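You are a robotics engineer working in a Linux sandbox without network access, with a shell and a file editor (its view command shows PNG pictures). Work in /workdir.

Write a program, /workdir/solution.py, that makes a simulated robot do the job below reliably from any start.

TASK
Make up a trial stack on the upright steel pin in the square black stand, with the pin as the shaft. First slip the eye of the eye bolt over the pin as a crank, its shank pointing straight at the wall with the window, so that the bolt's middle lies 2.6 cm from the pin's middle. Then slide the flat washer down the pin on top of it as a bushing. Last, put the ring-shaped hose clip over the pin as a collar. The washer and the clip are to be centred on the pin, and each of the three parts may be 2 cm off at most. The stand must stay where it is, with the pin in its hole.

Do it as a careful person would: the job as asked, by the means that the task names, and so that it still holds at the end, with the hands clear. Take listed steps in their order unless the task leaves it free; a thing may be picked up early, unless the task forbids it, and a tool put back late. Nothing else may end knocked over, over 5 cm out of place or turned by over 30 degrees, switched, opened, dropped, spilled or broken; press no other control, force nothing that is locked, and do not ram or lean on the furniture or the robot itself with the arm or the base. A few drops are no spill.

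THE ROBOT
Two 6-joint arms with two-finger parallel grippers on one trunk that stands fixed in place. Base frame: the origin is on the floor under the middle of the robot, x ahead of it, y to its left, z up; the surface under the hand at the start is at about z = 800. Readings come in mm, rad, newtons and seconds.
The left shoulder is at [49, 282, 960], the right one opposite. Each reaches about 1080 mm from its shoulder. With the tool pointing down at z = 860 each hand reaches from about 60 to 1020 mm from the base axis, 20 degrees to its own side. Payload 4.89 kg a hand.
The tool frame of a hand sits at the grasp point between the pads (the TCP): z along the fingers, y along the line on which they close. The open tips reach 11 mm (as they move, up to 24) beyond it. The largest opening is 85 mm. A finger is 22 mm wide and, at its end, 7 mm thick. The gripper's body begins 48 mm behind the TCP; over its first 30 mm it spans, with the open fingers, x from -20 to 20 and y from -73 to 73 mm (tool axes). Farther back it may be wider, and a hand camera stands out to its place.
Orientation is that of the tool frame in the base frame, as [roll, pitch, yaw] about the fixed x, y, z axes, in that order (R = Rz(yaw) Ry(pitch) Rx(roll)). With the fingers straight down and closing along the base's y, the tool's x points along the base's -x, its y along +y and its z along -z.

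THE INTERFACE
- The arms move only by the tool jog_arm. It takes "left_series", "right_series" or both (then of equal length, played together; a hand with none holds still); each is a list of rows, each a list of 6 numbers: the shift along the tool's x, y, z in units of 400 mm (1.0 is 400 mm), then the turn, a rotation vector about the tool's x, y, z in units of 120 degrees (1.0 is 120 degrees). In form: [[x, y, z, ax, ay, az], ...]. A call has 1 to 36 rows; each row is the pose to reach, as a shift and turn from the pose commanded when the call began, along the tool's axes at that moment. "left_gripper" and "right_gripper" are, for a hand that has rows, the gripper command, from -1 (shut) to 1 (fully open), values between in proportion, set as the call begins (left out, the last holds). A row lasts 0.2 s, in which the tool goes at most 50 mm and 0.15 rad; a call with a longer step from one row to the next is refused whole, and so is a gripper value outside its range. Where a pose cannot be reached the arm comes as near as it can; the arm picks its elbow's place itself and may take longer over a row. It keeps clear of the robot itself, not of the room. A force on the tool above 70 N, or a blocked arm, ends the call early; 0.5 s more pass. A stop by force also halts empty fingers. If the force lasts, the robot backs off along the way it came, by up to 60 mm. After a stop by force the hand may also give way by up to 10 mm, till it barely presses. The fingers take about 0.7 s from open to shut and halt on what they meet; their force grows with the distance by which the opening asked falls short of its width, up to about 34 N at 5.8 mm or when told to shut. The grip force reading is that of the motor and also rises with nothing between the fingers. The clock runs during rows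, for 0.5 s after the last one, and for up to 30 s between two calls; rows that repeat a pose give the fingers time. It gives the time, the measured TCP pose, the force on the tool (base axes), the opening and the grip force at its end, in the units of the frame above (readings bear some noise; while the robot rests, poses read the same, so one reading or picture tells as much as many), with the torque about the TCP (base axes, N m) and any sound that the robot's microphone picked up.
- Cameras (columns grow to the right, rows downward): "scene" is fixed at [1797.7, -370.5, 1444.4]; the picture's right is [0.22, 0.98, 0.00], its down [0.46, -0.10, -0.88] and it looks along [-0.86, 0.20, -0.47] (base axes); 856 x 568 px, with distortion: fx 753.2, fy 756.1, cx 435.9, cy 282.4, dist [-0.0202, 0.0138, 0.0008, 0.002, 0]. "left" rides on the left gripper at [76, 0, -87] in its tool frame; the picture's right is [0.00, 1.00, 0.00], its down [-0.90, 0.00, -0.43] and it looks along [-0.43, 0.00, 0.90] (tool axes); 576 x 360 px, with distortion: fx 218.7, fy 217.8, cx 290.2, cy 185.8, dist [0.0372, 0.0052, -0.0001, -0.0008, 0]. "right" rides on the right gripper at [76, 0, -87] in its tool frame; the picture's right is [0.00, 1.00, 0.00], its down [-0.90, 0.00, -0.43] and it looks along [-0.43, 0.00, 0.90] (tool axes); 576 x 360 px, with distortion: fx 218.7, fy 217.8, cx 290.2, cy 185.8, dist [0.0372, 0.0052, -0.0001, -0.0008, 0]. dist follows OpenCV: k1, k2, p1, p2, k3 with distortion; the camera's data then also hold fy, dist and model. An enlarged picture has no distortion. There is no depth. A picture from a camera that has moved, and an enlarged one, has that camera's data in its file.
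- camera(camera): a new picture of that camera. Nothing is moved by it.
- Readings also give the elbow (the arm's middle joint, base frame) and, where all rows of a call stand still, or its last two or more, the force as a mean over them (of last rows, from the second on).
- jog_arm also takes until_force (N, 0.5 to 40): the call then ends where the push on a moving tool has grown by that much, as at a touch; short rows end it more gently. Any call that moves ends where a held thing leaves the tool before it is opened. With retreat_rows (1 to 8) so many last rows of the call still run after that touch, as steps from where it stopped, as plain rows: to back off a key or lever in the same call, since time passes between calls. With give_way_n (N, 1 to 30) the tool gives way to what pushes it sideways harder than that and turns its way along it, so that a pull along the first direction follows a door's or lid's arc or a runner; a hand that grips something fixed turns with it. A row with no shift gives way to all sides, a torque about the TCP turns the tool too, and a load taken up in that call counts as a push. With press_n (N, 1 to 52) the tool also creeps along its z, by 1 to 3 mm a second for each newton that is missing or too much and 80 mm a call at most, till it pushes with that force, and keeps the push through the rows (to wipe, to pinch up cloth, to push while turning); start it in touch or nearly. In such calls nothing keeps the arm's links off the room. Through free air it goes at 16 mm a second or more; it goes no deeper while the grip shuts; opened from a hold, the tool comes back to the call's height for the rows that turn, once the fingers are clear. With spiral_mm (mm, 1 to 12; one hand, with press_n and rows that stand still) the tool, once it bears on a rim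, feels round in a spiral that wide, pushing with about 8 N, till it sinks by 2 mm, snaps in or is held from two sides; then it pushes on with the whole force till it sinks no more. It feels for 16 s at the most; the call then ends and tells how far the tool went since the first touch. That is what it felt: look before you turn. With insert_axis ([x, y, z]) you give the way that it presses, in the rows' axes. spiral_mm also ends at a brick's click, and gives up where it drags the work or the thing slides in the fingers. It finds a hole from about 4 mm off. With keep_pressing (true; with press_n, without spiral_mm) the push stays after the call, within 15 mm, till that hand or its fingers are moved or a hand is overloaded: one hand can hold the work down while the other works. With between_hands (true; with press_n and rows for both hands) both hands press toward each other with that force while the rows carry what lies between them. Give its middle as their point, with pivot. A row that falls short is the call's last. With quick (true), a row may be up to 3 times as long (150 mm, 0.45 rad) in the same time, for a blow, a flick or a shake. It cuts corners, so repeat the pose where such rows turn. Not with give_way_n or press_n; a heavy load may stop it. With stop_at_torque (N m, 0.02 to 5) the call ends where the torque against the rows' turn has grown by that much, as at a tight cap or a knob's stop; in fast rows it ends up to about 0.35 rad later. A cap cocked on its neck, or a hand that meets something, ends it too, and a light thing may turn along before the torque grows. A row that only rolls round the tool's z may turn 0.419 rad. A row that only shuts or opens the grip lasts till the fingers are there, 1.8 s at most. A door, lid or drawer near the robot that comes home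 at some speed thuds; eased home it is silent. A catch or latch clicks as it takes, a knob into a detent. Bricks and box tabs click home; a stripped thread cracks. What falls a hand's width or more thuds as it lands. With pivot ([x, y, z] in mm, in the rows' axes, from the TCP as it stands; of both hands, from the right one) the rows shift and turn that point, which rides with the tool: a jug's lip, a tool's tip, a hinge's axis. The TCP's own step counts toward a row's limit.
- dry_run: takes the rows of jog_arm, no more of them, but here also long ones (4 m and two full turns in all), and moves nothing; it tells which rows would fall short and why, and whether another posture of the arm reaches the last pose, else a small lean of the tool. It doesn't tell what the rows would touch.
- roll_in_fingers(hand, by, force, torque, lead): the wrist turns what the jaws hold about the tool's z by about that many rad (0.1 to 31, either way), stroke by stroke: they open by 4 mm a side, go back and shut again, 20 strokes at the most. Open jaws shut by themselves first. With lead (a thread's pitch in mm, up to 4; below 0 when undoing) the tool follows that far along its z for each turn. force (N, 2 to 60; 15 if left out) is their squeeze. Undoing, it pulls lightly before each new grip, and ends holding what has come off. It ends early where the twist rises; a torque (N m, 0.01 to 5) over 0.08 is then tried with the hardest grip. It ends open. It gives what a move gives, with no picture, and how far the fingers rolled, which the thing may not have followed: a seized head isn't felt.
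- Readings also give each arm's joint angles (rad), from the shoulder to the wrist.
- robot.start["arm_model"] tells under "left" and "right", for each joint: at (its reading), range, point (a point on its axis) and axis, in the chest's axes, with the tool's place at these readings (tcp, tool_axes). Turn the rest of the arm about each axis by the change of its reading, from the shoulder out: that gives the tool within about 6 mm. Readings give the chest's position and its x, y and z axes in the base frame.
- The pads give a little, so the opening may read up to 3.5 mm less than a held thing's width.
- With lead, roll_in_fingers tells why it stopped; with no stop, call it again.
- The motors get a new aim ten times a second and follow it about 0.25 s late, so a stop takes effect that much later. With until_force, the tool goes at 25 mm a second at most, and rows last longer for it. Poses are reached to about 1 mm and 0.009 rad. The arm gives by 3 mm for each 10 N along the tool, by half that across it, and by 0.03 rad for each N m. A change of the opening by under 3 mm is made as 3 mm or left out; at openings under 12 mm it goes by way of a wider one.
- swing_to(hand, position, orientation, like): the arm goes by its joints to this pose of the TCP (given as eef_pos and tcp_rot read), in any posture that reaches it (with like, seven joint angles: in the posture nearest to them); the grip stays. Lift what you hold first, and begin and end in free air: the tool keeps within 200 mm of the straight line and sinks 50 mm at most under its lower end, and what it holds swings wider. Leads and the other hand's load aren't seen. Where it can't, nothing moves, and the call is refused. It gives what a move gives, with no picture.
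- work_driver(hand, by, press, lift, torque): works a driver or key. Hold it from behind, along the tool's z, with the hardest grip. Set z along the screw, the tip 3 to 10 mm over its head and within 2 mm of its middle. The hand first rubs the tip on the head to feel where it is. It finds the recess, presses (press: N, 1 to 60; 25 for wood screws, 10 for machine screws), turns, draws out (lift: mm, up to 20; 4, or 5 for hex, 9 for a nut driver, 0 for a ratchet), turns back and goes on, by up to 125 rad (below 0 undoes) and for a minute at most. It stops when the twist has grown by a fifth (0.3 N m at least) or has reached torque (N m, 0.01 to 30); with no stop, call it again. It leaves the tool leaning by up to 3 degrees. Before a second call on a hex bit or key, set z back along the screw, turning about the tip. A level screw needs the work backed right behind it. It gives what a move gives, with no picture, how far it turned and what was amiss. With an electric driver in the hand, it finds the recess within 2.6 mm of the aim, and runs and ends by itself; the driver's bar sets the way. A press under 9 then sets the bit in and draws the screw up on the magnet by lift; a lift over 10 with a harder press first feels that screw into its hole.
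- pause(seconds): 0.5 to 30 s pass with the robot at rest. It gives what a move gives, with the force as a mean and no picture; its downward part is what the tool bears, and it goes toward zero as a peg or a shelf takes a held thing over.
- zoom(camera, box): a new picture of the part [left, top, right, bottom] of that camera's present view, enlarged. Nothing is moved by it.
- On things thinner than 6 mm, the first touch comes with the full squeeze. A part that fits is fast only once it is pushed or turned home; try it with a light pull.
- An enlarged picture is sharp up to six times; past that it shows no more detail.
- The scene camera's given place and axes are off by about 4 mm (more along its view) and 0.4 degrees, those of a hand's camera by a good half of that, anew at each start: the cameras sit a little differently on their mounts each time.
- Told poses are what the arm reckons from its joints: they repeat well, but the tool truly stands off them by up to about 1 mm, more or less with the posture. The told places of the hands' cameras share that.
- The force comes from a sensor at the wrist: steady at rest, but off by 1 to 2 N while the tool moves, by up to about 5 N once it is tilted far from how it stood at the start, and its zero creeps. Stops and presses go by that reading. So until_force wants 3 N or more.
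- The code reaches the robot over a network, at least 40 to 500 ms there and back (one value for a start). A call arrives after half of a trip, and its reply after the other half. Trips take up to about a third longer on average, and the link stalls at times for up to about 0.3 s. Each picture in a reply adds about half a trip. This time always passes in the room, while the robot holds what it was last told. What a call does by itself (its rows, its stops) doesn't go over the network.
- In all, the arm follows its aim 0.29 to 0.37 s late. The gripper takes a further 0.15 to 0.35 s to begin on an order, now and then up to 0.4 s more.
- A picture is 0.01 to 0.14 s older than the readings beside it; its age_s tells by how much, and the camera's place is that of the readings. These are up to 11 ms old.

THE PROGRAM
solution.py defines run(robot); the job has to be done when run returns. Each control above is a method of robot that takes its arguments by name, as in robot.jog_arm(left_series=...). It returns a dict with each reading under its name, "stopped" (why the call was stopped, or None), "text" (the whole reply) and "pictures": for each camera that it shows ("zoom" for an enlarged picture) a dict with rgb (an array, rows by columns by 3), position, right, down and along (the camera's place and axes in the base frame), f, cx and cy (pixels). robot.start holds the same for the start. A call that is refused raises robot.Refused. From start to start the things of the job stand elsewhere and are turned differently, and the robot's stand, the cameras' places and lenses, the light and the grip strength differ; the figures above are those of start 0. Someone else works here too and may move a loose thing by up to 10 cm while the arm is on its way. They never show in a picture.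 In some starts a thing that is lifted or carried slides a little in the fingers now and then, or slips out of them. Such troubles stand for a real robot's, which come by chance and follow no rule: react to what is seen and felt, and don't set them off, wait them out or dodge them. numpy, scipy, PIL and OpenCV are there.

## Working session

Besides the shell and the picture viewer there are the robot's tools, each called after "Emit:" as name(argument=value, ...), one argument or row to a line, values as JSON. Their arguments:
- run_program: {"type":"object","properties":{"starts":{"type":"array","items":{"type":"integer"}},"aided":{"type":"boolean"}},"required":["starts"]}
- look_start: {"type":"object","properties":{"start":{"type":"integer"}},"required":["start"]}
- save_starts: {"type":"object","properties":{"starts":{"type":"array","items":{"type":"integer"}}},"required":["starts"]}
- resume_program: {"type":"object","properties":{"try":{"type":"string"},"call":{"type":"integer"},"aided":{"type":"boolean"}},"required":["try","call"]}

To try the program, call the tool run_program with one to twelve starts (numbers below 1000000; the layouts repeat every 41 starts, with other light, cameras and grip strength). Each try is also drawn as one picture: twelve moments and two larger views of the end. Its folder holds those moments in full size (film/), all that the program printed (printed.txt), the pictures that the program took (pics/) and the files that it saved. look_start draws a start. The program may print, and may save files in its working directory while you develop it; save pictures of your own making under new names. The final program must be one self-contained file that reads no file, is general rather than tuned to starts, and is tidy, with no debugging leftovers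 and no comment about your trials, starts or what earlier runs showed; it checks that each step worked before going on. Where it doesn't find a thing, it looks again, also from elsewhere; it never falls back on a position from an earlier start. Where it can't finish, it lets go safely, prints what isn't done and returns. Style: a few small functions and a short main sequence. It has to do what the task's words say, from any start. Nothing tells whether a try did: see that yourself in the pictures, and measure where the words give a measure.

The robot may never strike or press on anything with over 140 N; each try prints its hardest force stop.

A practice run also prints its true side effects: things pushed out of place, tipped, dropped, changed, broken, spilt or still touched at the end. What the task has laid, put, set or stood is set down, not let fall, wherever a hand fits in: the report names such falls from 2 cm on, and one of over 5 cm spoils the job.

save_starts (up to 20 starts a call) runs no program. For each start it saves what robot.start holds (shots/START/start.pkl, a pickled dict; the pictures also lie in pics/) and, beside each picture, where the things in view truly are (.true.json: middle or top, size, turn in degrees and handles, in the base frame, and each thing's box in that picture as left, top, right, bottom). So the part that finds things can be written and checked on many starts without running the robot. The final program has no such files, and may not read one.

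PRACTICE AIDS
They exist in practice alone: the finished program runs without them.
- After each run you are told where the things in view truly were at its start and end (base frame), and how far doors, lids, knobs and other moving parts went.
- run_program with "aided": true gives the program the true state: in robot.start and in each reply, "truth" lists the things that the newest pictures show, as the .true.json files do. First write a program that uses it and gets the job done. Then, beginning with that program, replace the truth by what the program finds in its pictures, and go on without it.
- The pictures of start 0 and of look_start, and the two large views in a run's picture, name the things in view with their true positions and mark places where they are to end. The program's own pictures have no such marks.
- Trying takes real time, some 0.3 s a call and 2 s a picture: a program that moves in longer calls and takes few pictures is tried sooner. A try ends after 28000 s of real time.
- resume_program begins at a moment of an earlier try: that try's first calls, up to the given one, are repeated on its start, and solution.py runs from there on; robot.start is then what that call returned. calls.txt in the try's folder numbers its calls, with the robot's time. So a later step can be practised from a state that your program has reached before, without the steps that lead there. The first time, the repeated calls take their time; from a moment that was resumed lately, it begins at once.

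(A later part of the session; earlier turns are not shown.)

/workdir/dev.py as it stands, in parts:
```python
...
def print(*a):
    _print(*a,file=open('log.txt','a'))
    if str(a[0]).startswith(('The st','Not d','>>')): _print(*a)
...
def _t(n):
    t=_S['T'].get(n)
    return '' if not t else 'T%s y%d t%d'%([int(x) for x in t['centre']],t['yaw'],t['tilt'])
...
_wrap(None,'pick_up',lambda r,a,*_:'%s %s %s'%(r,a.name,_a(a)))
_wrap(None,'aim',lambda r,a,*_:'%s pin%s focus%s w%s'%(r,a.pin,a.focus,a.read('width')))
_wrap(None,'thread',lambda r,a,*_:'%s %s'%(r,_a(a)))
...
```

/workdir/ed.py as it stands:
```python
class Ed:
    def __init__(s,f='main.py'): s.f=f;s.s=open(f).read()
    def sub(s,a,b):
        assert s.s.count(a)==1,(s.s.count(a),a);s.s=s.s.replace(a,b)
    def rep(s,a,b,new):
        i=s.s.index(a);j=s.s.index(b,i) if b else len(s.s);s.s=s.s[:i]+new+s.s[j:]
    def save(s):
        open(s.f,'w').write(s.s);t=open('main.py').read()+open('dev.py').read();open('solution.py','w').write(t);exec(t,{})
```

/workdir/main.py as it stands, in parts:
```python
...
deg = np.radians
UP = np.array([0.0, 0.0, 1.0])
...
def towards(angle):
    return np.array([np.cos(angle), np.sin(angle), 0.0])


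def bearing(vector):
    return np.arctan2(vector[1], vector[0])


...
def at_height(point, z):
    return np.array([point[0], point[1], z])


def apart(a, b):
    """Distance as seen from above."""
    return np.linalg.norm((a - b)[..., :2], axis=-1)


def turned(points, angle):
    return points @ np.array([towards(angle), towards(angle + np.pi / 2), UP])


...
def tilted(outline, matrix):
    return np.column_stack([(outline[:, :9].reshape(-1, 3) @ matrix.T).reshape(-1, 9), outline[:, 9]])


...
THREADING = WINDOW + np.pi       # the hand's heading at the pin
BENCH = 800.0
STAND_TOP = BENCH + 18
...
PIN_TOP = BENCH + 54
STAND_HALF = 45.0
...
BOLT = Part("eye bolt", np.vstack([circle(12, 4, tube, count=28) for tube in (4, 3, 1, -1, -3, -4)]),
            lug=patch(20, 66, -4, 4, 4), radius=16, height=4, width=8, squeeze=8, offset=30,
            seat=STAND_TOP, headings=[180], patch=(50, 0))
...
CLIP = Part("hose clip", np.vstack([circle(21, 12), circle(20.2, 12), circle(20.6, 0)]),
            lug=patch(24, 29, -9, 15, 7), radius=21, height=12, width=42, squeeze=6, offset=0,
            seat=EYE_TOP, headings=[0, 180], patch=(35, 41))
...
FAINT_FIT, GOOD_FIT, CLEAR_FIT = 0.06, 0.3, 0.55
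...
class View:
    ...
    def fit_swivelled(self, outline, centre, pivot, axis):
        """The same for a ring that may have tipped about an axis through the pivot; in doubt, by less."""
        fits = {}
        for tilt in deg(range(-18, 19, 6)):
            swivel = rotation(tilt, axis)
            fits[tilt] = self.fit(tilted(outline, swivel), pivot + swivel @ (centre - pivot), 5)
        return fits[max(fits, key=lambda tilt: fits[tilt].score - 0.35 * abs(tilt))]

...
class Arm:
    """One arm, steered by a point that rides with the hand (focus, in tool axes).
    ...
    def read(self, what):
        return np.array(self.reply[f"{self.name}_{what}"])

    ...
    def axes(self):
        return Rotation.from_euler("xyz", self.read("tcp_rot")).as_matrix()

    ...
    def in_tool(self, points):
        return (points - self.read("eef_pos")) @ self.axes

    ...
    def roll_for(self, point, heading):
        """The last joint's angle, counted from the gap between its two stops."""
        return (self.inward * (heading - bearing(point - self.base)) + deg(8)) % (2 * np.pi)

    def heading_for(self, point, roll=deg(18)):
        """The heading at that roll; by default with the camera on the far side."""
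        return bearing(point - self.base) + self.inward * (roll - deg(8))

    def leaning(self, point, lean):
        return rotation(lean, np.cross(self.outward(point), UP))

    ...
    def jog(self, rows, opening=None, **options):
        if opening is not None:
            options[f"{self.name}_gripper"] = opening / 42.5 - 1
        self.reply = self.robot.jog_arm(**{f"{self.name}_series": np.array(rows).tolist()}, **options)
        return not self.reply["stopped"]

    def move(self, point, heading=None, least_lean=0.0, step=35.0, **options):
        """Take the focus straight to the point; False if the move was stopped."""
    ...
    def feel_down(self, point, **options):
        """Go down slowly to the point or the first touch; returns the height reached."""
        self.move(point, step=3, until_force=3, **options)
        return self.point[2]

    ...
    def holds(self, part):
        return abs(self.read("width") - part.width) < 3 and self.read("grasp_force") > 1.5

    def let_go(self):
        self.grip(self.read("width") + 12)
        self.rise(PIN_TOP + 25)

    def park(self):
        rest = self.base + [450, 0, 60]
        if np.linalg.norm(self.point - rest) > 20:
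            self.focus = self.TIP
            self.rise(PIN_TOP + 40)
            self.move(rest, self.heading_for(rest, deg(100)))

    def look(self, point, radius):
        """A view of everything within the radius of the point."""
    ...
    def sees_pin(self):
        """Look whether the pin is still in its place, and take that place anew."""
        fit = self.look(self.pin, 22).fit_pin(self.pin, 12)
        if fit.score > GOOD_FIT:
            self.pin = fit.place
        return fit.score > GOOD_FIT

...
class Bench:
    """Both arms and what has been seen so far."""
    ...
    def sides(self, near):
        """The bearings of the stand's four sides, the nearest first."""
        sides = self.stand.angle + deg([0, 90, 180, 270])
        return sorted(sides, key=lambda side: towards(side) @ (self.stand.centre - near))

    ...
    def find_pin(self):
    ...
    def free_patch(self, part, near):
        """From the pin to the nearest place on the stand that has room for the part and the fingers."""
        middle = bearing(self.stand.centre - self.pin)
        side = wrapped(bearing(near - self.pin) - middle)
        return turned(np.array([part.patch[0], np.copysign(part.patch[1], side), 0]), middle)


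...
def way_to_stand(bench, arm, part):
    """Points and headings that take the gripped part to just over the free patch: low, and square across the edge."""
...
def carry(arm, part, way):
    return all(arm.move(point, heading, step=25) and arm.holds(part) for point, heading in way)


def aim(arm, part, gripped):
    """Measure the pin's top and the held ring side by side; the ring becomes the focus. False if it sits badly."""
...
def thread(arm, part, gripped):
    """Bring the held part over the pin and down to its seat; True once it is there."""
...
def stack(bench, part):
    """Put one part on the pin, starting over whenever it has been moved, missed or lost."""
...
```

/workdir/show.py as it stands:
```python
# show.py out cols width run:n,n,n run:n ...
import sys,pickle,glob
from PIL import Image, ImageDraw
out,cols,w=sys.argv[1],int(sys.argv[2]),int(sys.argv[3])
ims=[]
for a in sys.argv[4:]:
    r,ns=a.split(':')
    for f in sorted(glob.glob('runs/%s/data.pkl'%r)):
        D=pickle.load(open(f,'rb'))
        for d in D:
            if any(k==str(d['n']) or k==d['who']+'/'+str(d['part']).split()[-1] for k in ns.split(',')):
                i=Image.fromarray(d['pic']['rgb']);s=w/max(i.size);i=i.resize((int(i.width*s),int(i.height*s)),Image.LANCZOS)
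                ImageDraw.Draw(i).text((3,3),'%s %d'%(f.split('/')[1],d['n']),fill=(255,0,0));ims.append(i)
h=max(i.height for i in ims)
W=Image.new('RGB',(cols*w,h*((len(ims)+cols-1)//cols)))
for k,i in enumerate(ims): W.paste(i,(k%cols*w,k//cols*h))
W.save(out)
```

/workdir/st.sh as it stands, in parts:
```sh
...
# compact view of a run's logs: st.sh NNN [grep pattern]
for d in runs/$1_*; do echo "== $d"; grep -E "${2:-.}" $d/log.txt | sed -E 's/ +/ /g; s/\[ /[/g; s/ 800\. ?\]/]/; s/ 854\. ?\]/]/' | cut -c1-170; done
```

```bash
cd /workdir && cmp main.py main_v7.py; sed -E 's/ +/ /g' runs/028_start168/log.txt | cut -c1-150
```

```text
 13 calibrate right True [813.5 26.9 854. ] 0.72 0.79 0.78 
 21 find eye bolt [ 852.9 -174.4 800. ] 268 0.69 0.64 T[852, -202, 804] y-90 t0
 27 pick_up True right [ 852.1 -173.9 799.9] w7.6 g25.9 0.50 T[852, -202, 804] y-91 t0
 !STOP 29 stopped in row 4 (right hand): the held thing left the tool; the commanded pose is now the
 39 find eye bolt [887.4 -90.5 800. ] 269 0.75 0.72 0.66 T[887, -118, 804] y-89 t0
 45 pick_up True right [886.7 -90.5 800.1] w7.6 g26.1 0.56 T[888, -118, 804] y-88 t0
 56 find eye bolt [889.4 -92.7 800. ] 270 0.73 0.71 0.68 T[890, -120, 804] y-88 t0
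 59 pick_up False right [889.3 -93.2 828.5] w38.2 g0.0 0.03 T[957, -150, 804] y-49 t0
 66 find eye bolt [ 952.8 -135.8 800. ] 310 0.68 0.63 T[970, -156, 804] y-47 t0
 66 plan_slide right [ 887.8 -135.8] -1 T[970, -156, 804] y-47 t0
 74 slide_clear right[ 886.4 -136.1 800.5] w0.0 g21.1 0.52 T[914, -144, 804] y-21 t0
 78 find eye bolt [ 889.9 -133.7 800. ] 338 0.63 T[914, -144, 804] y-21 t0
 84 pick_up True right [ 890. -134.7 799.8] w7.6 g26.4 0.54 T[914, -144, 804] y-20 t0
 89 aim True pin[819.5 21.5 854. ] focus[33. 0.5 27.1] w7.6 0.40 0.33@-18 T[814, -50, 827] y-91 t34
 93 thread True [820. 21.3 819.9] w7.6 g26.0 T[820, -6, 824] y-90 t2
107 calibrate right False [821.7 23.6 854. ] 0.50 0.38 0.07 T[820, -6, 822] y-90 t0
112 calibrate right False [821.7 23.6 854. ] 0.66 0.03 T[820, -6, 822] y-90 t0
119 calibrate right True [789.9 62.6 854. ] 0.60 0.82 0.82 T[820, -6, 822] y-90 t0
122 is_seated False 0.74 0.04@0 T[820, -6, 822] y-90 t0
125 is_seated False 0.72 0.04@18 T[820, -6, 822] y-90 t0
129 find eye bolt [820.7 22.9 818. ] 270 0.76 T[820, -6, 822] y-90 t0
136 pick_up True right [819.4 20. 820.6] w7.6 g25.6 0.73 T[820, -7, 822] y-90 t0
141 aim True pin[790. 62.3 854. ] focus[32.1 0.9 24. ] w7.6 0.66 0.66@0 T[783, -13, 865] y-90 t0
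145 thread True [789.9 61.8 820.7] w7.6 g25.8 T[789, 33, 822] y-90 t0
150 is_seated True 0.73 0.79@-6 T[789, 33, 822] y-90 t0
159 find washer [688.6 -77.9 800. ] 0 0.64 0.78 T[688, -79, 801] y-172 t0
165 pick_up True right [688.9 -77.9 800.1] w23.8 g9.9 0.58 T[689, -79, 801] y-171 t0
170 aim True pin[790. 62.2 854. ] focus[-0.8 0.6 24. ] w23.8 0.71 0.70@0 T[753, 28, 836] y-171 t0
174 thread True [790. 62.1 825.6] w23.8 g9.6 T[789, 61, 827] y-171 t0
179 is_seated True 0.71 0.66@-12 T[789, 61, 827] y-171 t0
192 find hose clip [1027.5 32.2 800. ] 118 0.58 T[1026, 35, 806] y-152 t0
192 plan_slide left [897.5 84.2] 25 T[1026, 35, 806] y-152 t0
199 calibrate left True [789.7 61.7 854. ] 0.70 0.85 0.72 T[1026, 35, 806] y-152 t0
209 slide_clear left[918.6 70.2 800.2] w48.2 g0.0 0.70 T[905, 83, 806] y-164 t0
213 find hose clip [906.4 79.4 800. ] 108 0.78 T[905, 83, 806] y-164 t0
220 pick_up True left [906.1 80.2 799.1] w42.1 g15.2 0.57 T[905, 82, 806] y-164 t0
 !STOP 223 stopped in row 2 (left hand): the held thing left the tool; the commanded pose is now the 
265 find hose clip none 0.71 0.74 0.05 0.10 0.09 0.06 T[842, 28, 816] y162 t41
271 fit_propped [838.6 25.1 813.5] 0.71 f6 t40 T[842, 28, 816] y162 t41
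278 lay_flat Trueleft[790.1 -8.9 878.9] w85.3 g0.1T[789, 61, 829] y-143 t0 0.69 T[858, 29, 814] y176 t30
283 find hose clip [858.5 24.7 800. ] 89 0.35 T[858, 29, 814] y176 t30
288 fit_propped [856.7 25.7 810.5] 0.68 f21 t29 T[858, 29, 814] y176 t30
295 lay_flat Trueleft[789. -8.4 878.8] w85.3 g0.1T[789, 61, 829] y-143 t0 0.72 T[866, 30, 806] y-167 t0
300 find hose clip [867.1 26.9 800. ] 104 0.82 T[866, 30, 806] y-167 t0
305 fit_propped [868.3 26.8 800. ] 0.61 f-8 t0 T[866, 30, 806] y-167 t0
305 lay_flat Falseleft[894.9 53.9 868.9] w85.3 g0.0T[789, 61, 829] y-143 t0 T[866, 30, 806] y-167 t0
314 nudge_clear left[790.2 -8.1 879.9] w85.3 g0.0T[789, 61, 829] y-143 t0 0.64 0.71 T[901, 53, 806] y-130 t0
319 find hose clip [904.5 51.4 800. ] 141 0.81 T[901, 53, 806] y-130 t0
326 pick_up True left [903.6 51.4 799.3] w42.1 g15.1 0.52 T[901, 54, 806] y-128 t0
331 aim True pin[789.7 61.6 854. ] focus[-0.2 -0.1 24. ] w42.1 0.72 0.41@0 T[825, 25, 841] y-179 t2
335 thread True [789.8 60.7 825.6] w42.1 g14.8 T[789, 64, 832] y-179 t1
340 is_seated True 0.71 0.56@18 T[788, 65, 828] y-177 t12
The stack is made up.
cpu 58
```

```bash
cd /workdir && python3 - <<'E'
import pickle,numpy as np
D=pickle.load(open('runs/028_start168/data.pkl','rb'))
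last=None
for d in D:
    t=d['T'].get('dowel pin')
    if t:
        cur=(tuple(np.round(t['centre'][:2]).tolist()),round(t['yaw']))
        if cur!=last: print(d['n'],d['who'],d['part'],cur,np.round(d['tcp']).tolist());last=cur
E
```

```text
4 look_down_on None ((813.0, 26.0), -135) [762.0, -70.0, 1022.0]
88 sees_pin eye bolt ((790.0, 60.0), -143) [814.0, -53.0, 858.0]
97 sees_pin eye bolt ((789.0, 61.0), -143) [820.0, -49.0, 903.0]
```

```bash
cd /workdir && sed -n '44,50p;84,90p' runs/028_start168/calls.txt | cut -c1-260; python3 show.py pics/droop.png 4 380 028_start168:88,89,141,97; grep -h " aim " runs/0{19,24,25,27,28}_*/log.txt | grep -E "w[78]\.[0-9] " | sed -E 's/.* w[0-9.]+ //' | awk '{print $1,$2,$NF}' | sort -k2 | tr '\n' ';'
```

```text
44 67.6 s jog_arm
45 69.9 s jog_arm
46 71.0 s jog_arm
47 73.1 s jog_arm
48 74.7 s jog_arm
49 76.2 s jog_arm
50 76.3 s zoom
84 125.4 s jog_arm
85 126.5 s jog_arm
86 129.4 s jog_arm
87 130.9 s jog_arm
88 131.0 s zoom
89 131.3 s zoom
90 133.0 s jog_arm
0.40 0.33@-18 t34;0.73 0.55@-18 t6;0.63 0.61@0 t1;0.78 0.62@0 t0;0.63 0.63@0 t0;0.66 0.63@6 0.63@6;0.66 0.64@0 0.64@0;0.76 0.65@-6 t1;0.73 0.66@-6 0.66@-6;0.74 0.66@-6 t1;0.69 0.66@0 0.66@0;0.66 0.66@0 t0;0.68 0.67@-6 t0;0.66 0.67@-6 t3;0.68 0.68@-18 0.68@-18;0.58 0.68@0 0.68@0;0.72 0.68@0 0.68@0;0.57 0.68@0 t0;0.71 0.68@0 t4;0.72 0.68@6 0.68@6;0.62 0.69@-6 t0;0.68 0.69@6 0.69@6;0.71 0.69@6 t0;0.59 0.70@-6 t0;0.62 0.70@0 t0;0.67 0.70@0 t0;0.71 0.70@0 t1;0.63 0.71@-6 t0;0.68 0.71@-6 t3;0.61 0.71@0 t0;0.74 0.71@0 t0;0.75 0.71@0 t0;0.50 0.71@0 t1;0.69 0.71@6 t1;0.62 0.72@0 0.72@0;0.67 0.72@0 0.72@0;0.61 0.72@0 t0;0.70 0.72@0 t0;0.74 0.72@0 t1;0.63 0.72@0 t3;0.62 0.72@0 t4;0.60 0.74@0 0.74@0;0.75 0.74@0 t2;
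```

View /workdir/pics/droop.png

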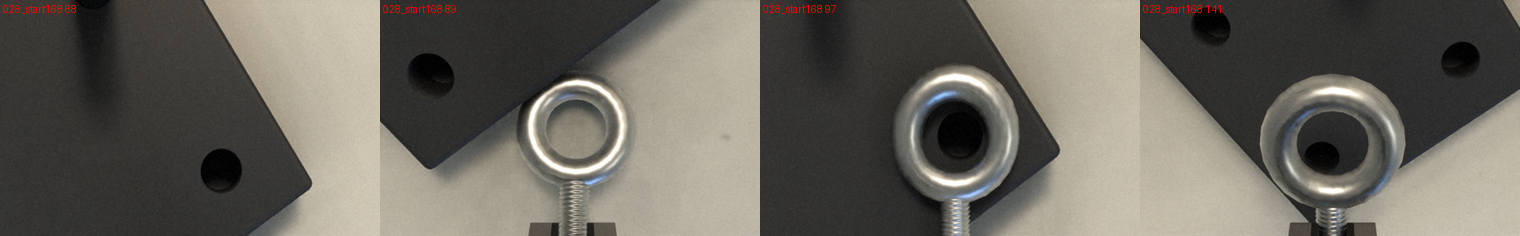

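```bash
cd /workdir && echo washer aim scores: $(grep -h " aim " runs/0{19,2?}_*/log.txt | grep -E "w2[2-5]\.[0-9] " | sed -E 's/.* w[0-9.]+ //' | awk '{print $2}' | grep @ | sort | head -12) && cat > e_.py <<'E'
from ed import Ed
e=Ed()
e.sub('FAINT_FIT, GOOD_FIT, CLEAR_FIT = 0.06, 0.3, 0.55','FAINT_FIT, GOOD_FIT, SURE_FIT, CLEAR_FIT = 0.06, 0.3, 0.43, 0.55')
e.sub('''        if fit.score > GOOD_FIT:
            self.pin = fit.place
        return fit.score > GOOD_FIT
''','''        seen = fit.score > GOOD_FIT and apart(fit.place, self.pin) < 5
        if seen:
            self.pin = fit.place
        return seen
''')
e.rep('def way_to_stand(','def thread(','''def carry(arm, part, way):
    return all(arm.move(point, heading, step=25) and arm.holds(part) for point, heading in way)


def sits_level(arm, part, gripped):
    """Measure the held ring and make it the focus; False if it has tipped too far in the fingers."""
    pads = arm.read("eef_pos") + arm.axes @ Arm.TIP
    ring, centre = tilted(part.ring, arm.axes @ gripped.T), pads + part.offset * arm.axes[:, 0]
    fit = arm.look(centre, part.radius + 12).fit_swivelled(ring, centre, pads, arm.axes[:, 1])
    seen = fit.score > (SURE_FIT if part is BOLT else GOOD_FIT)
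    if seen:
        arm.focus = arm.in_tool(fit.place)
    return seen or part is CLIP      # the clip is wide enough to go on unmeasured


def bring_to_stand(bench, arm, part, gripped):
    """Take the gripped part to just over the free patch: low, and square across the edge. False if it is lost."""
    def carry_at(z, *way):
        return carry(arm, part, [(at_height(point, z), heading) for point, heading in way])
    start, heading, z, high = arm.point, bearing(arm.axes[:, 0]), STAND_TOP + 16, PIN_TOP + 10
    end = arm.pin + bench.free_patch(part, start)
    if start[2] > STAND_TOP - 9:
        return carry_at(high if part is BOLT else z, (start, heading), (end, heading), (end, THREADING))
    out = towards(bench.sides(start)[0])
    clear = bench.stand.centre @ out + STAND_HALF + 33 + part.offset      # from here on it can be turned
    away, gate = (point + max(0, clear - point @ out) * out for point in (start, end))
    if not carry_at(z, (away, heading), (gate, THREADING)):
        return False
    if part is BOLT:      # an eye that droops would catch on the stand's edge
        z = STAND_TOP + 28 if sits_level(arm, part, gripped) else high
    return carry_at(z, (gate, THREADING), (end, THREADING))


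''')
e.sub('        if not aim(arm, part, gripped):','        if not (arm.sees_pin() and sits_level(arm, part, gripped)):')
e.sub('''    gripped, way = arm.axes, way_to_stand(bench, arm, part)
    balked = not (carry(arm, part, way) and thread(arm, part, gripped)) and arm.holds(part)
''','''    gripped = arm.axes
    balked = not (bring_to_stand(bench, arm, part, gripped) and thread(arm, part, gripped)) and arm.holds(part)
''')
e.save()
E
sed -i "s/_wrap(None,'aim'/_wrap(None,'sits_level'/" dev.py && python3 e_.py && awk 'length>120' main.py
cat > inj5.py <<'E'

# ======== dev: make the bolt droop in the fingers, to test the crossing
_bring=bring_to_stand;_done=[]
def bring_to_stand(bench,arm,part,gripped):
    if part is BOLT and not _done:
        _done.append(1);p=arm.point;h=bearing(arm.axes[:,0]);a=deg(np.random.default_rng().uniform(28,42))
        arm.move(p+13*UP)
        arm.jog([[0,0,0,0,a*k/8/deg(120),0] for k in range(1,9)],pivot=[0,0,20])
        arm.move(p+45*UP,h)
        arm.look(p,40);print('>> droop %d'%np.degrees(a),_t(part.name))
    return _bring(bench,arm,part,gripped)
E
cat main.py dev.py inj5.py > solution.py && python3 -c "import solution"
```

```text
washer aim scores: 0.64@0 0.64@0 0.64@6 0.64@6 0.64@6 0.65@0 0.65@0 0.65@6 0.66@0 0.66@0 0.66@0 0.66@6
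```

```bash
cd /workdir && sed -i 's/uniform(28,42)/uniform(42,56)/; s/p+13\*UP/p+10*UP/' inj5.py && cat main.py dev.py inj5.py > solution.py && python3 -c "import solution" && grep -n "def bring_to_stand\|def sits_level\|SURE_FIT" main.py
```

```text
102:FAINT_FIT, GOOD_FIT, SURE_FIT, CLEAR_FIT = 0.06, 0.3, 0.43, 0.55
687:def sits_level(arm, part, gripped):
692:    seen = fit.score > (SURE_FIT if part is BOLT else GOOD_FIT)
698:def bring_to_stand(bench, arm, part, gripped):
```

Emit:
run_program(
  starts=[166,175,133,168],
  aided=true,
)

```text
start 166: the program crashed; ended at 55 s after 32 calls; force stops 0; side effects: eye bolt is still touched; picture: runs/029_start166/film.png
truly, at the start (base frame, mm): eye bolt middle [840.0, -173.0, 804.0], turned -90.0 degrees; white bench top [845.0, -200.0, 800.0], turned -90.0 degrees; washer middle [681.0, -116.0, 801.0], turned 69.0 degrees; hose clip middle [1003.0, 90.0, 806.0], turned -92.0 degrees; dowel pin middle [763.0, 26.0, 829.0], turned -135.0 degrees; pin stand middle [763.0, -11.0, 809.0], turned -135.0 degrees
truly, at the end (base frame, mm): eye bolt middle [840.0, -175.0, 823.0], turned -92.0 degrees; white bench top [845.0, -200.0, 800.0], turned -90.0 degrees; washer middle [681.0, -116.0, 801.0], turned 69.0 degrees; hose clip middle [1003.0, 90.0, 806.0], turned -92.0 degrees; usb stick middle [990.0, -200.0, 804.0], turned -94.0 degrees; usb stick middle [995.0, -305.0, 804.0], turned -87.0 degrees; pin stand middle [763.0, -11.0, 809.0], turned -135.0 degrees; usb stick middle [1045.0, -205.0, 804.0], turned -85.0 degrees; dowel pin middle [763.0, 26.0, 829.0], turned -135.0 degrees; usb stick middle [1050.0, -300.0, 804.0], turned -96.0 degrees; usb stick middle [1100.0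, -200.0, 804.0], turned -102.0 degrees; usb stick middle [1105.0, -300.0, 804.0], turned -82.0 degrees; bench scale middle [1075.0, -500.0, 809.0], turned -90.0 degrees; bench scale tare button middle [989.0, -555.0, 819.0], slid to -0.0 (shut 0.0, open 2.0); crimp pin middle [1054.0, 194.0, 803.0], turned -59.0 degrees
truly, parts that move: bench scale tare button slides from 0 (shut) to 2 (open) mm: -0 at the start, -0 to -0 on the way, -0 at the end
.8)) + 1))
  File "solution.py", line 305, in <genexpr>
    return all(self.jog([self.row(pose[:3], *pose[3:]) for pose in leg], **options)
               ~~~~~~~~^^^^^^^^^^^^^^^^^^^^^^^^^^^^^^^^^^^^^^^^^^^^^^^^^^^^^^^^^^^^
  File "solution.py", line 290, in jog
    self.reply = self.robot.jog_arm(**{f"{self.name}_series": np.array(rows).tolist()}, **options)
                 ~~~~~~~~~~~~~~~~~~^^^^^^^^^^^^^^^^^^^^^^^^^^^^^^^^^^^^^^^^^^^^^^^^^^^^^^^^^^^^^^^
  File "solution.py", line 807, in f
    r=getattr(s._r,k)(**kw);_S['n']+=1
           ~~~~~~~~~~~~^^
Refused: row 1 steps farther than a row can; nothing moved

During handling of the above exception, another exception occurred:

Traceback (most recent call last):
  File "solution.py", line 857, in run
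    try: _run(r)
         ~~~~^^^
  File "solution.py", line 787, in run
    bench.arms[0].feel_down(at_height(bench.arms[0].point, BENCH))
    ~~~~~~~~~~~~~~~~~~~~~~~^^^^^^^^^^^^^^^^^^^^^^^^^^^^^^^^^^^^^^^
  File "solution.py", line 315, in feel_down
    self.move(point, step=3, until_force=3, **options)
    ~~~~~~~~~^^^^^^^^^^^^^^^^^^^^^^^^^^^^^^^^^^^^^^^^^
  File "solution.py", line 305, in move
    return all(self.jog([self.row(pose[:3], *pose[3:]) for pose in leg], **options)
  File "solution.py", line 305, in <genexpr>
    return all(self.jog([self.row(pose[:3], *pose[3:]) for pose in leg], **options)
               ~~~~~~~~^^^^^^^^^^^^^^^^^^^^^^^^^^^^^^^^^^^^^^^^^^^^^^^^^^^^^^^^^^^^
  File "solution.py", line 290, in jog
    self.reply = self.robot.jog_arm(**{f"{self.name}_series": np.array(rows).tolist()}, **options)
                 ~~~~~~~~~~~~~~~~~~^^^^^^^^^^^^^^^^^^^^^^^^^^^^^^^^^^^^^^^^^^^^^^^^^^^^^^^^^^^^^^^
  File "solution.py", line 807, in f
    r=getattr(s._r,k)(**kw);_S['n']+=1
Refused: row 1 steps farther than a row can; nothing moved

start 175: the program crashed; ended at 54 s after 37 calls; force stops 0; side effects: eye bolt is still touched; picture: runs/029_start175/film.png
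truly, at the start (base frame, mm): eye bolt middle [864.0, -181.0, 804.0], turned -90.0 degrees; white bench top [845.0, -200.0, 800.0], turned -90.0 degrees; washer middle [636.0, 9.0, 801.0], turned 70.0 degrees; hose clip middle [977.0, 110.0, 806.0], turned -58.0 degrees; pin stand middle [763.0, -11.0, 809.0], turned -135.0 degrees; dowel pin middle [763.0, 26.0, 829.0], turned -135.0 degrees
truly, at the end (base frame, mm): eye bolt middle [862.0, -184.0, 823.0], turned -92.0 degrees; white bench top [845.0, -200.0, 800.0], turned -90.0 degrees; washer middle [636.0, 9.0, 801.0], turned 70.0 degrees; hose clip middle [977.0, 110.0, 806.0], turned -58.0 degrees; usb stick middle [990.0, -200.0, 804.0], turned -94.0 degrees; usb stick middle [995.0, -305.0, 804.0], turned -87.0 degrees; usb stick middle [1045.0, -205.0, 804.0], turned -85.0 degrees; pin stand middle [763.0, -11.0, 809.0], turned -135.0 degrees; dowel pin middle [763.0, 26.0, 829.0], turned -135.0 degrees; bench scale middle [1075.0, -500.0, 809.0], turned -90.0 degrees; crimp pin middle [1054.0, 194.0, 803.0], turned -59.0 degrees
.8)) + 1))
  File "solution.py", line 305, in <genexpr>
    return all(self.jog([self.row(pose[:3], *pose[3:]) for pose in leg], **options)
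               ~~~~~~~~^^^^^^^^^^^^^^^^^^^^^^^^^^^^^^^^^^^^^^^^^^^^^^^^^^^^^^^^^^^^
  File "solution.py", line 290, in jog
    self.reply = self.robot.jog_arm(**{f"{self.name}_series": np.array(rows).tolist()}, **options)
                 ~~~~~~~~~~~~~~~~~~^^^^^^^^^^^^^^^^^^^^^^^^^^^^^^^^^^^^^^^^^^^^^^^^^^^^^^^^^^^^^^^
  File "solution.py", line 807, in f
    r=getattr(s._r,k)(**kw);_S['n']+=1
           ~~~~~~~~~~~~^^
Refused: row 1 steps farther than a row can; nothing moved

During handling of the above exception, another exception occurred:

Traceback (most recent call last):
  File "solution.py", line 857, in run
    try: _run(r)
         ~~~~^^^
  File "solution.py", line 787, in run
    bench.arms[0].feel_down(at_height(bench.arms[0].point, BENCH))
    ~~~~~~~~~~~~~~~~~~~~~~~^^^^^^^^^^^^^^^^^^^^^^^^^^^^^^^^^^^^^^^
  File "solution.py", line 315, in feel_down
    self.move(point, step=3, until_force=3, **options)
    ~~~~~~~~~^^^^^^^^^^^^^^^^^^^^^^^^^^^^^^^^^^^^^^^^^
  File "solution.py", line 305, in move
    return all(self.jog([self.row(pose[:3], *pose[3:]) for pose in leg], **options)
  File "solution.py", line 305, in <genexpr>
    return all(self.jog([self.row(pose[:3], *pose[3:]) for pose in leg], **options)
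               ~~~~~~~~^^^^^^^^^^^^^^^^^^^^^^^^^^^^^^^^^^^^^^^^^^^^^^^^^^^^^^^^^^^^
  File "solution.py", line 290, in jog
    self.reply = self.robot.jog_arm(**{f"{self.name}_series": np.array(rows).tolist()}, **options)
                 ~~~~~~~~~~~~~~~~~~^^^^^^^^^^^^^^^^^^^^^^^^^^^^^^^^^^^^^^^^^^^^^^^^^^^^^^^^^^^^^^^
  File "solution.py", line 807, in f
    r=getattr(s._r,k)(**kw);_S['n']+=1
Refused: row 1 steps farther than a row can; nothing moved

start 133: the program crashed; ended at 58 s after 32 calls; force stops 0; side effects: eye bolt is still touched; picture: runs/029_start133/film.png
truly, at the start (base frame, mm): eye bolt middle [928.0, -146.0, 804.0], turned -90.0 degrees; white bench top [895.0, -200.0, 800.0], turned -90.0 degrees; washer middle [634.0, -34.0, 801.0], turned -88.0 degrees; hose clip middle [850.0, 106.0, 806.0], turned -23.0 degrees; pin stand middle [813.0, -11.0, 809.0], turned -135.0 degrees; dowel pin middle [813.0, 26.0, 829.0], turned -135.0 degrees
truly, at the end (base frame, mm): eye bolt middle [928.0, -149.0, 822.0], turned -91.0 degrees; white bench top [895.0, -200.0, 800.0], turned -90.0 degrees; washer middle [634.0, -34.0, 801.0], turned -88.0 degrees; hose clip middle [850.0, 106.0, 806.0], turned -23.0 degrees; usb stick middle [1040.0, -200.0, 804.0], turned -94.0 degrees; usb stick middle [1095.0, -205.0, 804.0], turned -85.0 degrees; usb stick middle [1045.0, -305.0, 804.0], turned -87.0 degrees; pin stand middle [813.0, -11.0, 809.0], turned -135.0 degrees; dowel pin middle [813.0, 26.0, 829.0], turned -135.0 degrees; bench scale middle [1125.0, -500.0, 809.0], turned -90.0 degrees; bench scale tare button middle [1039.0, -555.0, 819.0], slid to -0.0 (shut 0.0, open 2.0)
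truly, parts that move: bench scale tare button slides from 0 (shut) to 2 (open) mm: -0 at the start, -0 to -0 on the way, -0 at the end
.8)) + 1))
  File "solution.py", line 305, in <genexpr>
    return all(self.jog([self.row(pose[:3], *pose[3:]) for pose in leg], **options)
               ~~~~~~~~^^^^^^^^^^^^^^^^^^^^^^^^^^^^^^^^^^^^^^^^^^^^^^^^^^^^^^^^^^^^
  File "solution.py", line 290, in jog
    self.reply = self.robot.jog_arm(**{f"{self.name}_series": np.array(rows).tolist()}, **options)
                 ~~~~~~~~~~~~~~~~~~^^^^^^^^^^^^^^^^^^^^^^^^^^^^^^^^^^^^^^^^^^^^^^^^^^^^^^^^^^^^^^^
  File "solution.py", line 807, in f
    r=getattr(s._r,k)(**kw);_S['n']+=1
           ~~~~~~~~~~~~^^
Refused: row 1 steps farther than a row can; nothing moved

During handling of the above exception, another exception occurred:

Traceback (most recent call last):
  File "solution.py", line 857, in run
    try: _run(r)
         ~~~~^^^
  File "solution.py", line 787, in run
    bench.arms[0].feel_down(at_height(bench.arms[0].point, BENCH))
    ~~~~~~~~~~~~~~~~~~~~~~~^^^^^^^^^^^^^^^^^^^^^^^^^^^^^^^^^^^^^^^
  File "solution.py", line 315, in feel_down
    self.move(point, step=3, until_force=3, **options)
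    ~~~~~~~~~^^^^^^^^^^^^^^^^^^^^^^^^^^^^^^^^^^^^^^^^^
  File "solution.py", line 305, in move
    return all(self.jog([self.row(pose[:3], *pose[3:]) for pose in leg], **options)
  File "solution.py", line 305, in <genexpr>
    return all(self.jog([self.row(pose[:3], *pose[3:]) for pose in leg], **options)
               ~~~~~~~~^^^^^^^^^^^^^^^^^^^^^^^^^^^^^^^^^^^^^^^^^^^^^^^^^^^^^^^^^^^^
  File "solution.py", line 290, in jog
    self.reply = self.robot.jog_arm(**{f"{self.name}_series": np.array(rows).tolist()}, **options)
                 ~~~~~~~~~~~~~~~~~~^^^^^^^^^^^^^^^^^^^^^^^^^^^^^^^^^^^^^^^^^^^^^^^^^^^^^^^^^^^^^^^
  File "solution.py", line 807, in f
    r=getattr(s._r,k)(**kw);_S['n']+=1
Refused: row 1 steps farther than a row can; nothing moved

start 168: the program crashed; ended at 49 s after 32 calls; force stops 0; side effects: eye bolt is still touched; picture: runs/029_start168/film.png
truly, at the start (base frame, mm): eye bolt middle [852.0, -202.0, 804.0], turned -90.0 degrees; white bench top [895.0, -200.0, 800.0], turned -90.0 degrees; washer middle [688.0, -79.0, 801.0], turned -172.0 degrees; hose clip middle [1026.0, 35.0, 806.0], turned -152.0 degrees; dowel pin middle [813.0, 26.0, 829.0], turned -135.0 degrees; pin stand middle [813.0, -11.0, 809.0], turned -135.0 degrees
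truly, at the end (base frame, mm): eye bolt middle [852.0, -204.0, 822.0], turned -91.0 degrees; white bench top [895.0, -200.0, 800.0], turned -90.0 degrees; washer middle [688.0, -79.0, 801.0], turned -172.0 degrees; hose clip middle [1026.0, 35.0, 806.0], turned -152.0 degrees; usb stick middle [1040.0, -200.0, 804.0], turned -94.0 degrees; pin stand middle [813.0, -11.0, 809.0], turned -135.0 degrees; usb stick middle [1045.0, -305.0, 804.0], turned -87.0 degrees; usb stick middle [1095.0, -205.0, 804.0], turned -85.0 degrees; dowel pin middle [813.0, 26.0, 829.0], turned -135.0 degrees; usb stick middle [1100.0, -300.0, 804.0], turned -96.0 degrees; usb stick middle [1150.0, -200.0, 804.0], turned -102.0 degrees; usb stick middle [1155.0, -300.0, 804.0], turned -82.0 degrees; bench scale tare button middle [1039.0, -555.0, 819.0], slid to -0.0 (shut 0.0, open 2.0); bench scale middle [1125.0, -500.0, 809.0], turned -90.0 degrees
truly, parts that move: bench scale tare button slides from 0 (shut) to 2 (open) mm: -0 at the start, -0 to -0 on the way, -0 at the end
.8)) + 1))
  File "solution.py", line 305, in <genexpr>
    return all(self.jog([self.row(pose[:3], *pose[3:]) for pose in leg], **options)
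               ~~~~~~~~^^^^^^^^^^^^^^^^^^^^^^^^^^^^^^^^^^^^^^^^^^^^^^^^^^^^^^^^^^^^
  File "solution.py", line 290, in jog
    self.reply = self.robot.jog_arm(**{f"{self.name}_series": np.array(rows).tolist()}, **options)
                 ~~~~~~~~~~~~~~~~~~^^^^^^^^^^^^^^^^^^^^^^^^^^^^^^^^^^^^^^^^^^^^^^^^^^^^^^^^^^^^^^^
  File "solution.py", line 807, in f
    r=getattr(s._r,k)(**kw);_S['n']+=1
           ~~~~~~~~~~~~^^
Refused: row 1 steps farther than a row can; nothing moved

During handling of the above exception, another exception occurred:

Traceback (most recent call last):
  File "solution.py", line 857, in run
    try: _run(r)
         ~~~~^^^
  File "solution.py", line 787, in run
    bench.arms[0].feel_down(at_height(bench.arms[0].point, BENCH))
    ~~~~~~~~~~~~~~~~~~~~~~~^^^^^^^^^^^^^^^^^^^^^^^^^^^^^^^^^^^^^^^
  File "solution.py", line 315, in feel_down
    self.move(point, step=3, until_force=3, **options)
    ~~~~~~~~~^^^^^^^^^^^^^^^^^^^^^^^^^^^^^^^^^^^^^^^^^
  File "solution.py", line 305, in move
    return all(self.jog([self.row(pose[:3], *pose[3:]) for pose in leg], **options)
  File "solution.py", line 305, in <genexpr>
    return all(self.jog([self.row(pose[:3], *pose[3:]) for pose in leg], **options)
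               ~~~~~~~~^^^^^^^^^^^^^^^^^^^^^^^^^^^^^^^^^^^^^^^^^^^^^^^^^^^^^^^^^^^^
  File "solution.py", line 290, in jog
    self.reply = self.robot.jog_arm(**{f"{self.name}_series": np.array(rows).tolist()}, **options)
                 ~~~~~~~~~~~~~~~~~~^^^^^^^^^^^^^^^^^^^^^^^^^^^^^^^^^^^^^^^^^^^^^^^^^^^^^^^^^^^^^^^
  File "solution.py", line 807, in f
    r=getattr(s._r,k)(**kw);_S['n']+=1
Refused: row 1 steps farther than a row can; nothing moved
```

```bash
cd /workdir && cat > e_.py <<'E'
from ed import Ed
e=Ed()
e.sub('''    def row(self, point, roll, lean):
        axes = self.leaning(point, lean) @ turned(np.diag([1, -1, -1]), self.heading_for(point, roll)).T
''','''    def attitude(self, point, roll, lean):
        return self.leaning(point, lean) @ turned(np.diag([1, -1, -1]), self.heading_for(point, roll)).T

    def row(self, point, roll, lean, *skew):
        axes = self.attitude(point, roll, lean) @ Rotation.from_rotvec(skew).as_matrix()
''')
e.sub('''        first = np.r_[start, self.roll_for(start, facing), lean]
        change = np.r_[point, self.roll_for(point, heading), end_lean] - first
''','''        roll = self.roll_for(start, facing)
        skew = Rotation.from_matrix(self.attitude(start, roll, lean).T @ self.axes).as_rotvec()
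        first = np.r_[start, roll, lean, skew]
        change = np.r_[point, self.roll_for(point, heading), end_lean, 0, 0, 0] - first
''')
e.rep('def run(robot):',None,'''def finish(bench):
    """Set down whatever is still held, and take the hand clear."""
    arm = bench.arms[0]
    if any(arm.holds(part) for part in bench.waiting):
        arm.feel_down(at_height(arm.point, BENCH))
        arm.let_go()
    arm.park()


def run(robot):
    bench = Bench(robot)
    try:
        bench.find_pin()
        while bench.waiting:
            stack(bench, bench.waiting[0])
            bench.waiting.pop(0)
        print("The stack is made up.")
    except (Failed, robot.Refused) as trouble:
        print(f"Not done: {', '.join(part.name for part in bench.waiting)} ({trouble}).")
    try:
        finish(bench)
    except robot.Refused as trouble:
        print(f"Not done: taking the hand clear ({trouble}).")
''')
e.save()
E
python3 e_.py && awk 'length>120' main.py; cat main.py dev.py inj5.py > solution.py && python3 -c "import solution"
```

```text
(no output)
```

Emit:
run_program(
  starts=[166,175],
  aided=true,
)

```text
start 166: the program ran to its end; ended at 292 s after 174 calls; force stops 0; side effects: none; picture: runs/030_start166/film.png
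truly, at the start (base frame, mm): eye bolt middle [840.0, -173.0, 804.0], turned -90.0 degrees; white bench top [845.0, -200.0, 800.0], turned -90.0 degrees; washer middle [681.0, -116.0, 801.0], turned 69.0 degrees; hose clip middle [1003.0, 90.0, 806.0], turned -92.0 degrees; dowel pin middle [763.0, 26.0, 829.0], turned -135.0 degrees; pin stand middle [763.0, -11.0, 809.0], turned -135.0 degrees
truly, at the end (base frame, mm): eye bolt middle [763.0, -2.0, 822.0], turned -90.0 degrees; white bench top [845.0, -200.0, 800.0], turned -90.0 degrees; washer middle [762.0, 26.0, 827.0], turned 77.0 degrees; hose clip middle [762.0, 30.0, 828.0], turned -167.0 degrees
truly, parts that move: bench scale tare button slides from 0 (shut) to 2 (open) mm: -0 at the start, -0 to -0 on the way, -0 at the end
>> droop 49 T[840, -172, 846] y-92 t21
The stack is made up.

start 175: the program ran to its end; ended at 206 s after 131 calls; force stops 0; side effects: none; picture: runs/030_start175/film.png
truly, at the start (base frame, mm): eye bolt middle [864.0, -181.0, 804.0], turned -90.0 degrees; white bench top [845.0, -200.0, 800.0], turned -90.0 degrees; washer middle [636.0, 9.0, 801.0], turned 70.0 degrees; hose clip middle [977.0, 110.0, 806.0], turned -58.0 degrees; pin stand middle [763.0, -11.0, 809.0], turned -135.0 degrees; dowel pin middle [763.0, 26.0, 829.0], turned -135.0 degrees
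truly, at the end (base frame, mm): eye bolt middle [763.0, -3.0, 822.0], turned -90.0 degrees; white bench top [845.0, -200.0, 800.0], turned -90.0 degrees; washer middle [763.0, 26.0, 827.0], turned 71.0 degrees; hose clip middle [763.0, 23.0, 829.0], turned 1.0 degrees
>> droop 45 T[861, -180, 847] y-92 t17
The stack is made up.
```

```bash
cd /workdir && for s in 166 175; do grep -E "droop|sits_level|thread|STOP" runs/030_start$s/log.txt | head -5 | sed -E 's/ +/ /g' | cut -c1-140; done; sed -i 's/uniform(42,56)/uniform(61,67)/; s/k\/8\//k\/10\//; s/range(1,9)/range(1,11)/' inj5.py; cat main.py dev.py inj5.py > solution.py
```

```text
>> droop 49 T[840, -172, 846] y-92 t21
 36 sits_level False pin[763.7 24.8 854. ] focus[30. 0. 24.] w7.6 0.75 0.27@-12 T[764, -52, 861] y-91 t52
 36 thread False [764. -25.6 864.5] w7.6 g38.1 T[764, -52, 861] y-91 t52
 59 sits_level True pin[763.6 24.9 854. ] focus[32.1 1.1 24. ] w7.6 0.77 0.73@-18 T[764, -51, 866] y-90 t0
 63 thread True [764.1 25.4 820.4] w7.6 g38.1 T[763, -2, 822] y-90 t0
>> droop 45 T[861, -180, 847] y-92 t17
 36 sits_level True pin[761. 25.4 854. ] focus[30. -1.2 27.1] w7.6 0.61 0.83@-6 T[761, -50, 870] y-90 t17
 40 thread True [761.5 25.2 824.7] w7.6 g40.8 T[763, 0, 834] y-90 t18
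 61 sits_level True pin[761.6 25.2 854. ] focus[-1. -1.3 24. ] w23.7 0.68 0.71@0 T[728, -14, 836] y71 t1
 65 thread True [761.6 25.2 825.3] w23.7 g15.0 T[763, 26, 827] y71 t0
```

Emit:
run_program(
  starts=[175,133,141],
  aided=true,
)

```text
start 175: the program ran to its end; ended at 205 s after 131 calls; force stops 0; side effects: none; picture: runs/031_start175/film.png
truly, at the start (base frame, mm): eye bolt middle [864.0, -181.0, 804.0], turned -90.0 degrees; white bench top [845.0, -200.0, 800.0], turned -90.0 degrees; washer middle [636.0, 9.0, 801.0], turned 70.0 degrees; hose clip middle [977.0, 110.0, 806.0], turned -58.0 degrees; pin stand middle [763.0, -11.0, 809.0], turned -135.0 degrees; dowel pin middle [763.0, 26.0, 829.0], turned -135.0 degrees
truly, at the end (base frame, mm): eye bolt middle [762.0, -3.0, 822.0], turned -91.0 degrees; white bench top [845.0, -200.0, 800.0], turned -90.0 degrees; washer middle [764.0, 26.0, 827.0], turned 71.0 degrees; hose clip middle [764.0, 20.0, 829.0], turned 0.0 degrees
>> droop 64 T[861, -180, 849] y-92 t36
The stack is made up.

start 133: the program ran to its end; ended at 276 s after 164 calls; force stops 0; side effects: none; picture: runs/031_start133/film.png
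truly, at the start (base frame, mm): eye bolt middle [928.0, -146.0, 804.0], turned -90.0 degrees; white bench top [895.0, -200.0, 800.0], turned -90.0 degrees; washer middle [634.0, -34.0, 801.0], turned -88.0 degrees; hose clip middle [850.0, 106.0, 806.0], turned -23.0 degrees; pin stand middle [813.0, -11.0, 809.0], turned -135.0 degrees; dowel pin middle [813.0, 26.0, 829.0], turned -135.0 degrees
truly, at the end (base frame, mm): eye bolt middle [813.0, 13.0, 822.0], turned -90.0 degrees; white bench top [895.0, -200.0, 800.0], turned -90.0 degrees; washer middle [812.0, 41.0, 827.0], turned -164.0 degrees; hose clip middle [814.0, 38.0, 829.0], turned 2.0 degrees
truly, parts that move: bench scale tare button slides from 0 (shut) to 2 (open) mm: -0 at the start, -0 to -0 on the way, -0 at the end
>> droop 66 T[927, -146, 849] y-92 t38
The stack is made up.

start 141: the program ran to its end; ended at 308 s after 189 calls; force stops 0; side effects: none; picture: runs/031_start141/film.png
truly, at the start (base frame, mm): eye bolt middle [843.0, -155.0, 804.0], turned -90.0 degrees; white bench top [895.0, -200.0, 800.0], turned -90.0 degrees; washer middle [706.0, 2.0, 801.0], turned 5.0 degrees; hose clip middle [986.0, 43.0, 806.0], turned -169.0 degrees; dowel pin middle [813.0, 26.0, 829.0], turned -135.0 degrees; pin stand middle [813.0, -11.0, 809.0], turned -135.0 degrees
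truly, at the end (base frame, mm): eye bolt middle [813.0, 15.0, 822.0], turned -89.0 degrees; white bench top [895.0, -200.0, 800.0], turned -90.0 degrees; washer middle [813.0, 42.0, 827.0], turned -13.0 degrees; hose clip middle [816.0, 46.0, 828.0], turned 175.0 degrees
truly, parts that move: bench scale tare button slides from 0 (shut) to 2 (open) mm: -0 at the start, -0 to -0 on the way, -0 at the end
>> droop 66 T[841, -153, 852] y-91 t42
The stack is made up.
```

```bash
cd /workdir && for s in 175 133 141; do echo == $s; awk '/find washer/{exit} 1' runs/031_start$s/log.txt | sed -E 's/ +/ /g' | cut -c1-140 | tail -n +3; done
```

```text
== 175
 27 pick_up True right [ 862.3 -154.6 799.6] w7.6 g40.3 0.58 T[862, -181, 804] y-92 t0
>> droop 64 T[861, -180, 849] y-92 t36
 36 sits_level True pin[760.8 25.5 854. ] focus[26.6 -1.6 33.3] w7.6 0.59 0.76@-18 T[761, -49, 872] y-90 t36
 40 thread True [761.1 25.4 827.7] w7.6 g40.5 T[763, 5, 845] y-90 t36
 45 is_seated True 0.75 0.74@18 T[762, -3, 822] y-91 t0
== 133
 27 pick_up True right [ 928.1 -120.4 799.3] w7.6 g37.4 0.57 T[928, -146, 804] y-91 t0
>> droop 66 T[927, -146, 849] y-92 t38
 36 sits_level True pin[813. 26.3 854. ] focus[26.7 0.4 33.3] w7.6 0.68 0.76@-18 T[814, -48, 872] y-90 t39
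 43 thread False [812.8 -23.2 865.3] w7.6 g36.9 0.43 T[813, -45, 882] y-90 t20
 56 calibrate right False [813. 26.3 854. ] 0.51 0.10 T[813, -48, 822] y-90 t0
 63 calibrate right True [812.8 41.1 854. ] 0.71 0.84 0.84 T[813, -48, 822] y-90 t0
 71 find eye bolt [814.2 -21.5 818. ] 269 0.77 0.78 0.79 T[813, -48, 822] y-90 t0
 78 pick_up True right [813.1 -21.5 819.5] w7.6 g36.7 0.76 T[813, -48, 822] y-90 t0
 83 sits_level True pin[812.7 41.4 854. ] focus[32. 0.3 24. ] w7.6 0.67 0.74@-6 T[812, -35, 867] y-90 t0
 87 thread True [812.8 41.2 819.6] w7.6 g37.2 T[813, 13, 822] y-90 t0
 92 is_seated True 0.76 0.82@12 T[813, 13, 822] y-90 t0
== 141
 27 pick_up True right [ 842.1 -127.7 800.8] w7.6 g21.8 0.51 T[841, -155, 804] y-91 t0
>> droop 66 T[841, -153, 852] y-91 t42
 36 sits_level True pin[812.6 26.2 854. ] focus[24.5 -0.4 33.2] w7.6 0.62 0.64@-18 T[812, -49, 871] y-91 t42
 43 thread False [812.7 -24. 865.4] w7.6 g22.0 0.13 T[813, -43, 882] y-91 t42
 58 calibrate right False [812.6 26.2 854. ] 0.08 0.65 0.12 T[813, -54, 822] y-90 t0
 65 calibrate right True [813.4 42.9 854. ] 0.72 0.79 0.78 T[813, -54, 822] y-90 t0
 73 find eye bolt [814.4 -26.9 818. ] 269 0.76 0.71 0.83 T[813, -54, 822] y-90 t0
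 80 pick_up True right [813.2 -26.3 820.3] w7.6 g22.1 0.76 T[812, -54, 822] y-91 t0
 85 sits_level True pin[813.5 42.8 854. ] focus[29.9 -0.2 24. ] w7.6 0.61 0.69@-12 T[812, -34, 866] y-90 t1
 89 thread True [813.9 42.5 820.5] w7.6 g21.6 T[814, 15, 822] y-90 t0
 94 is_seated True 0.75 0.81@0 T[814, 15, 822] y-90 t0
```

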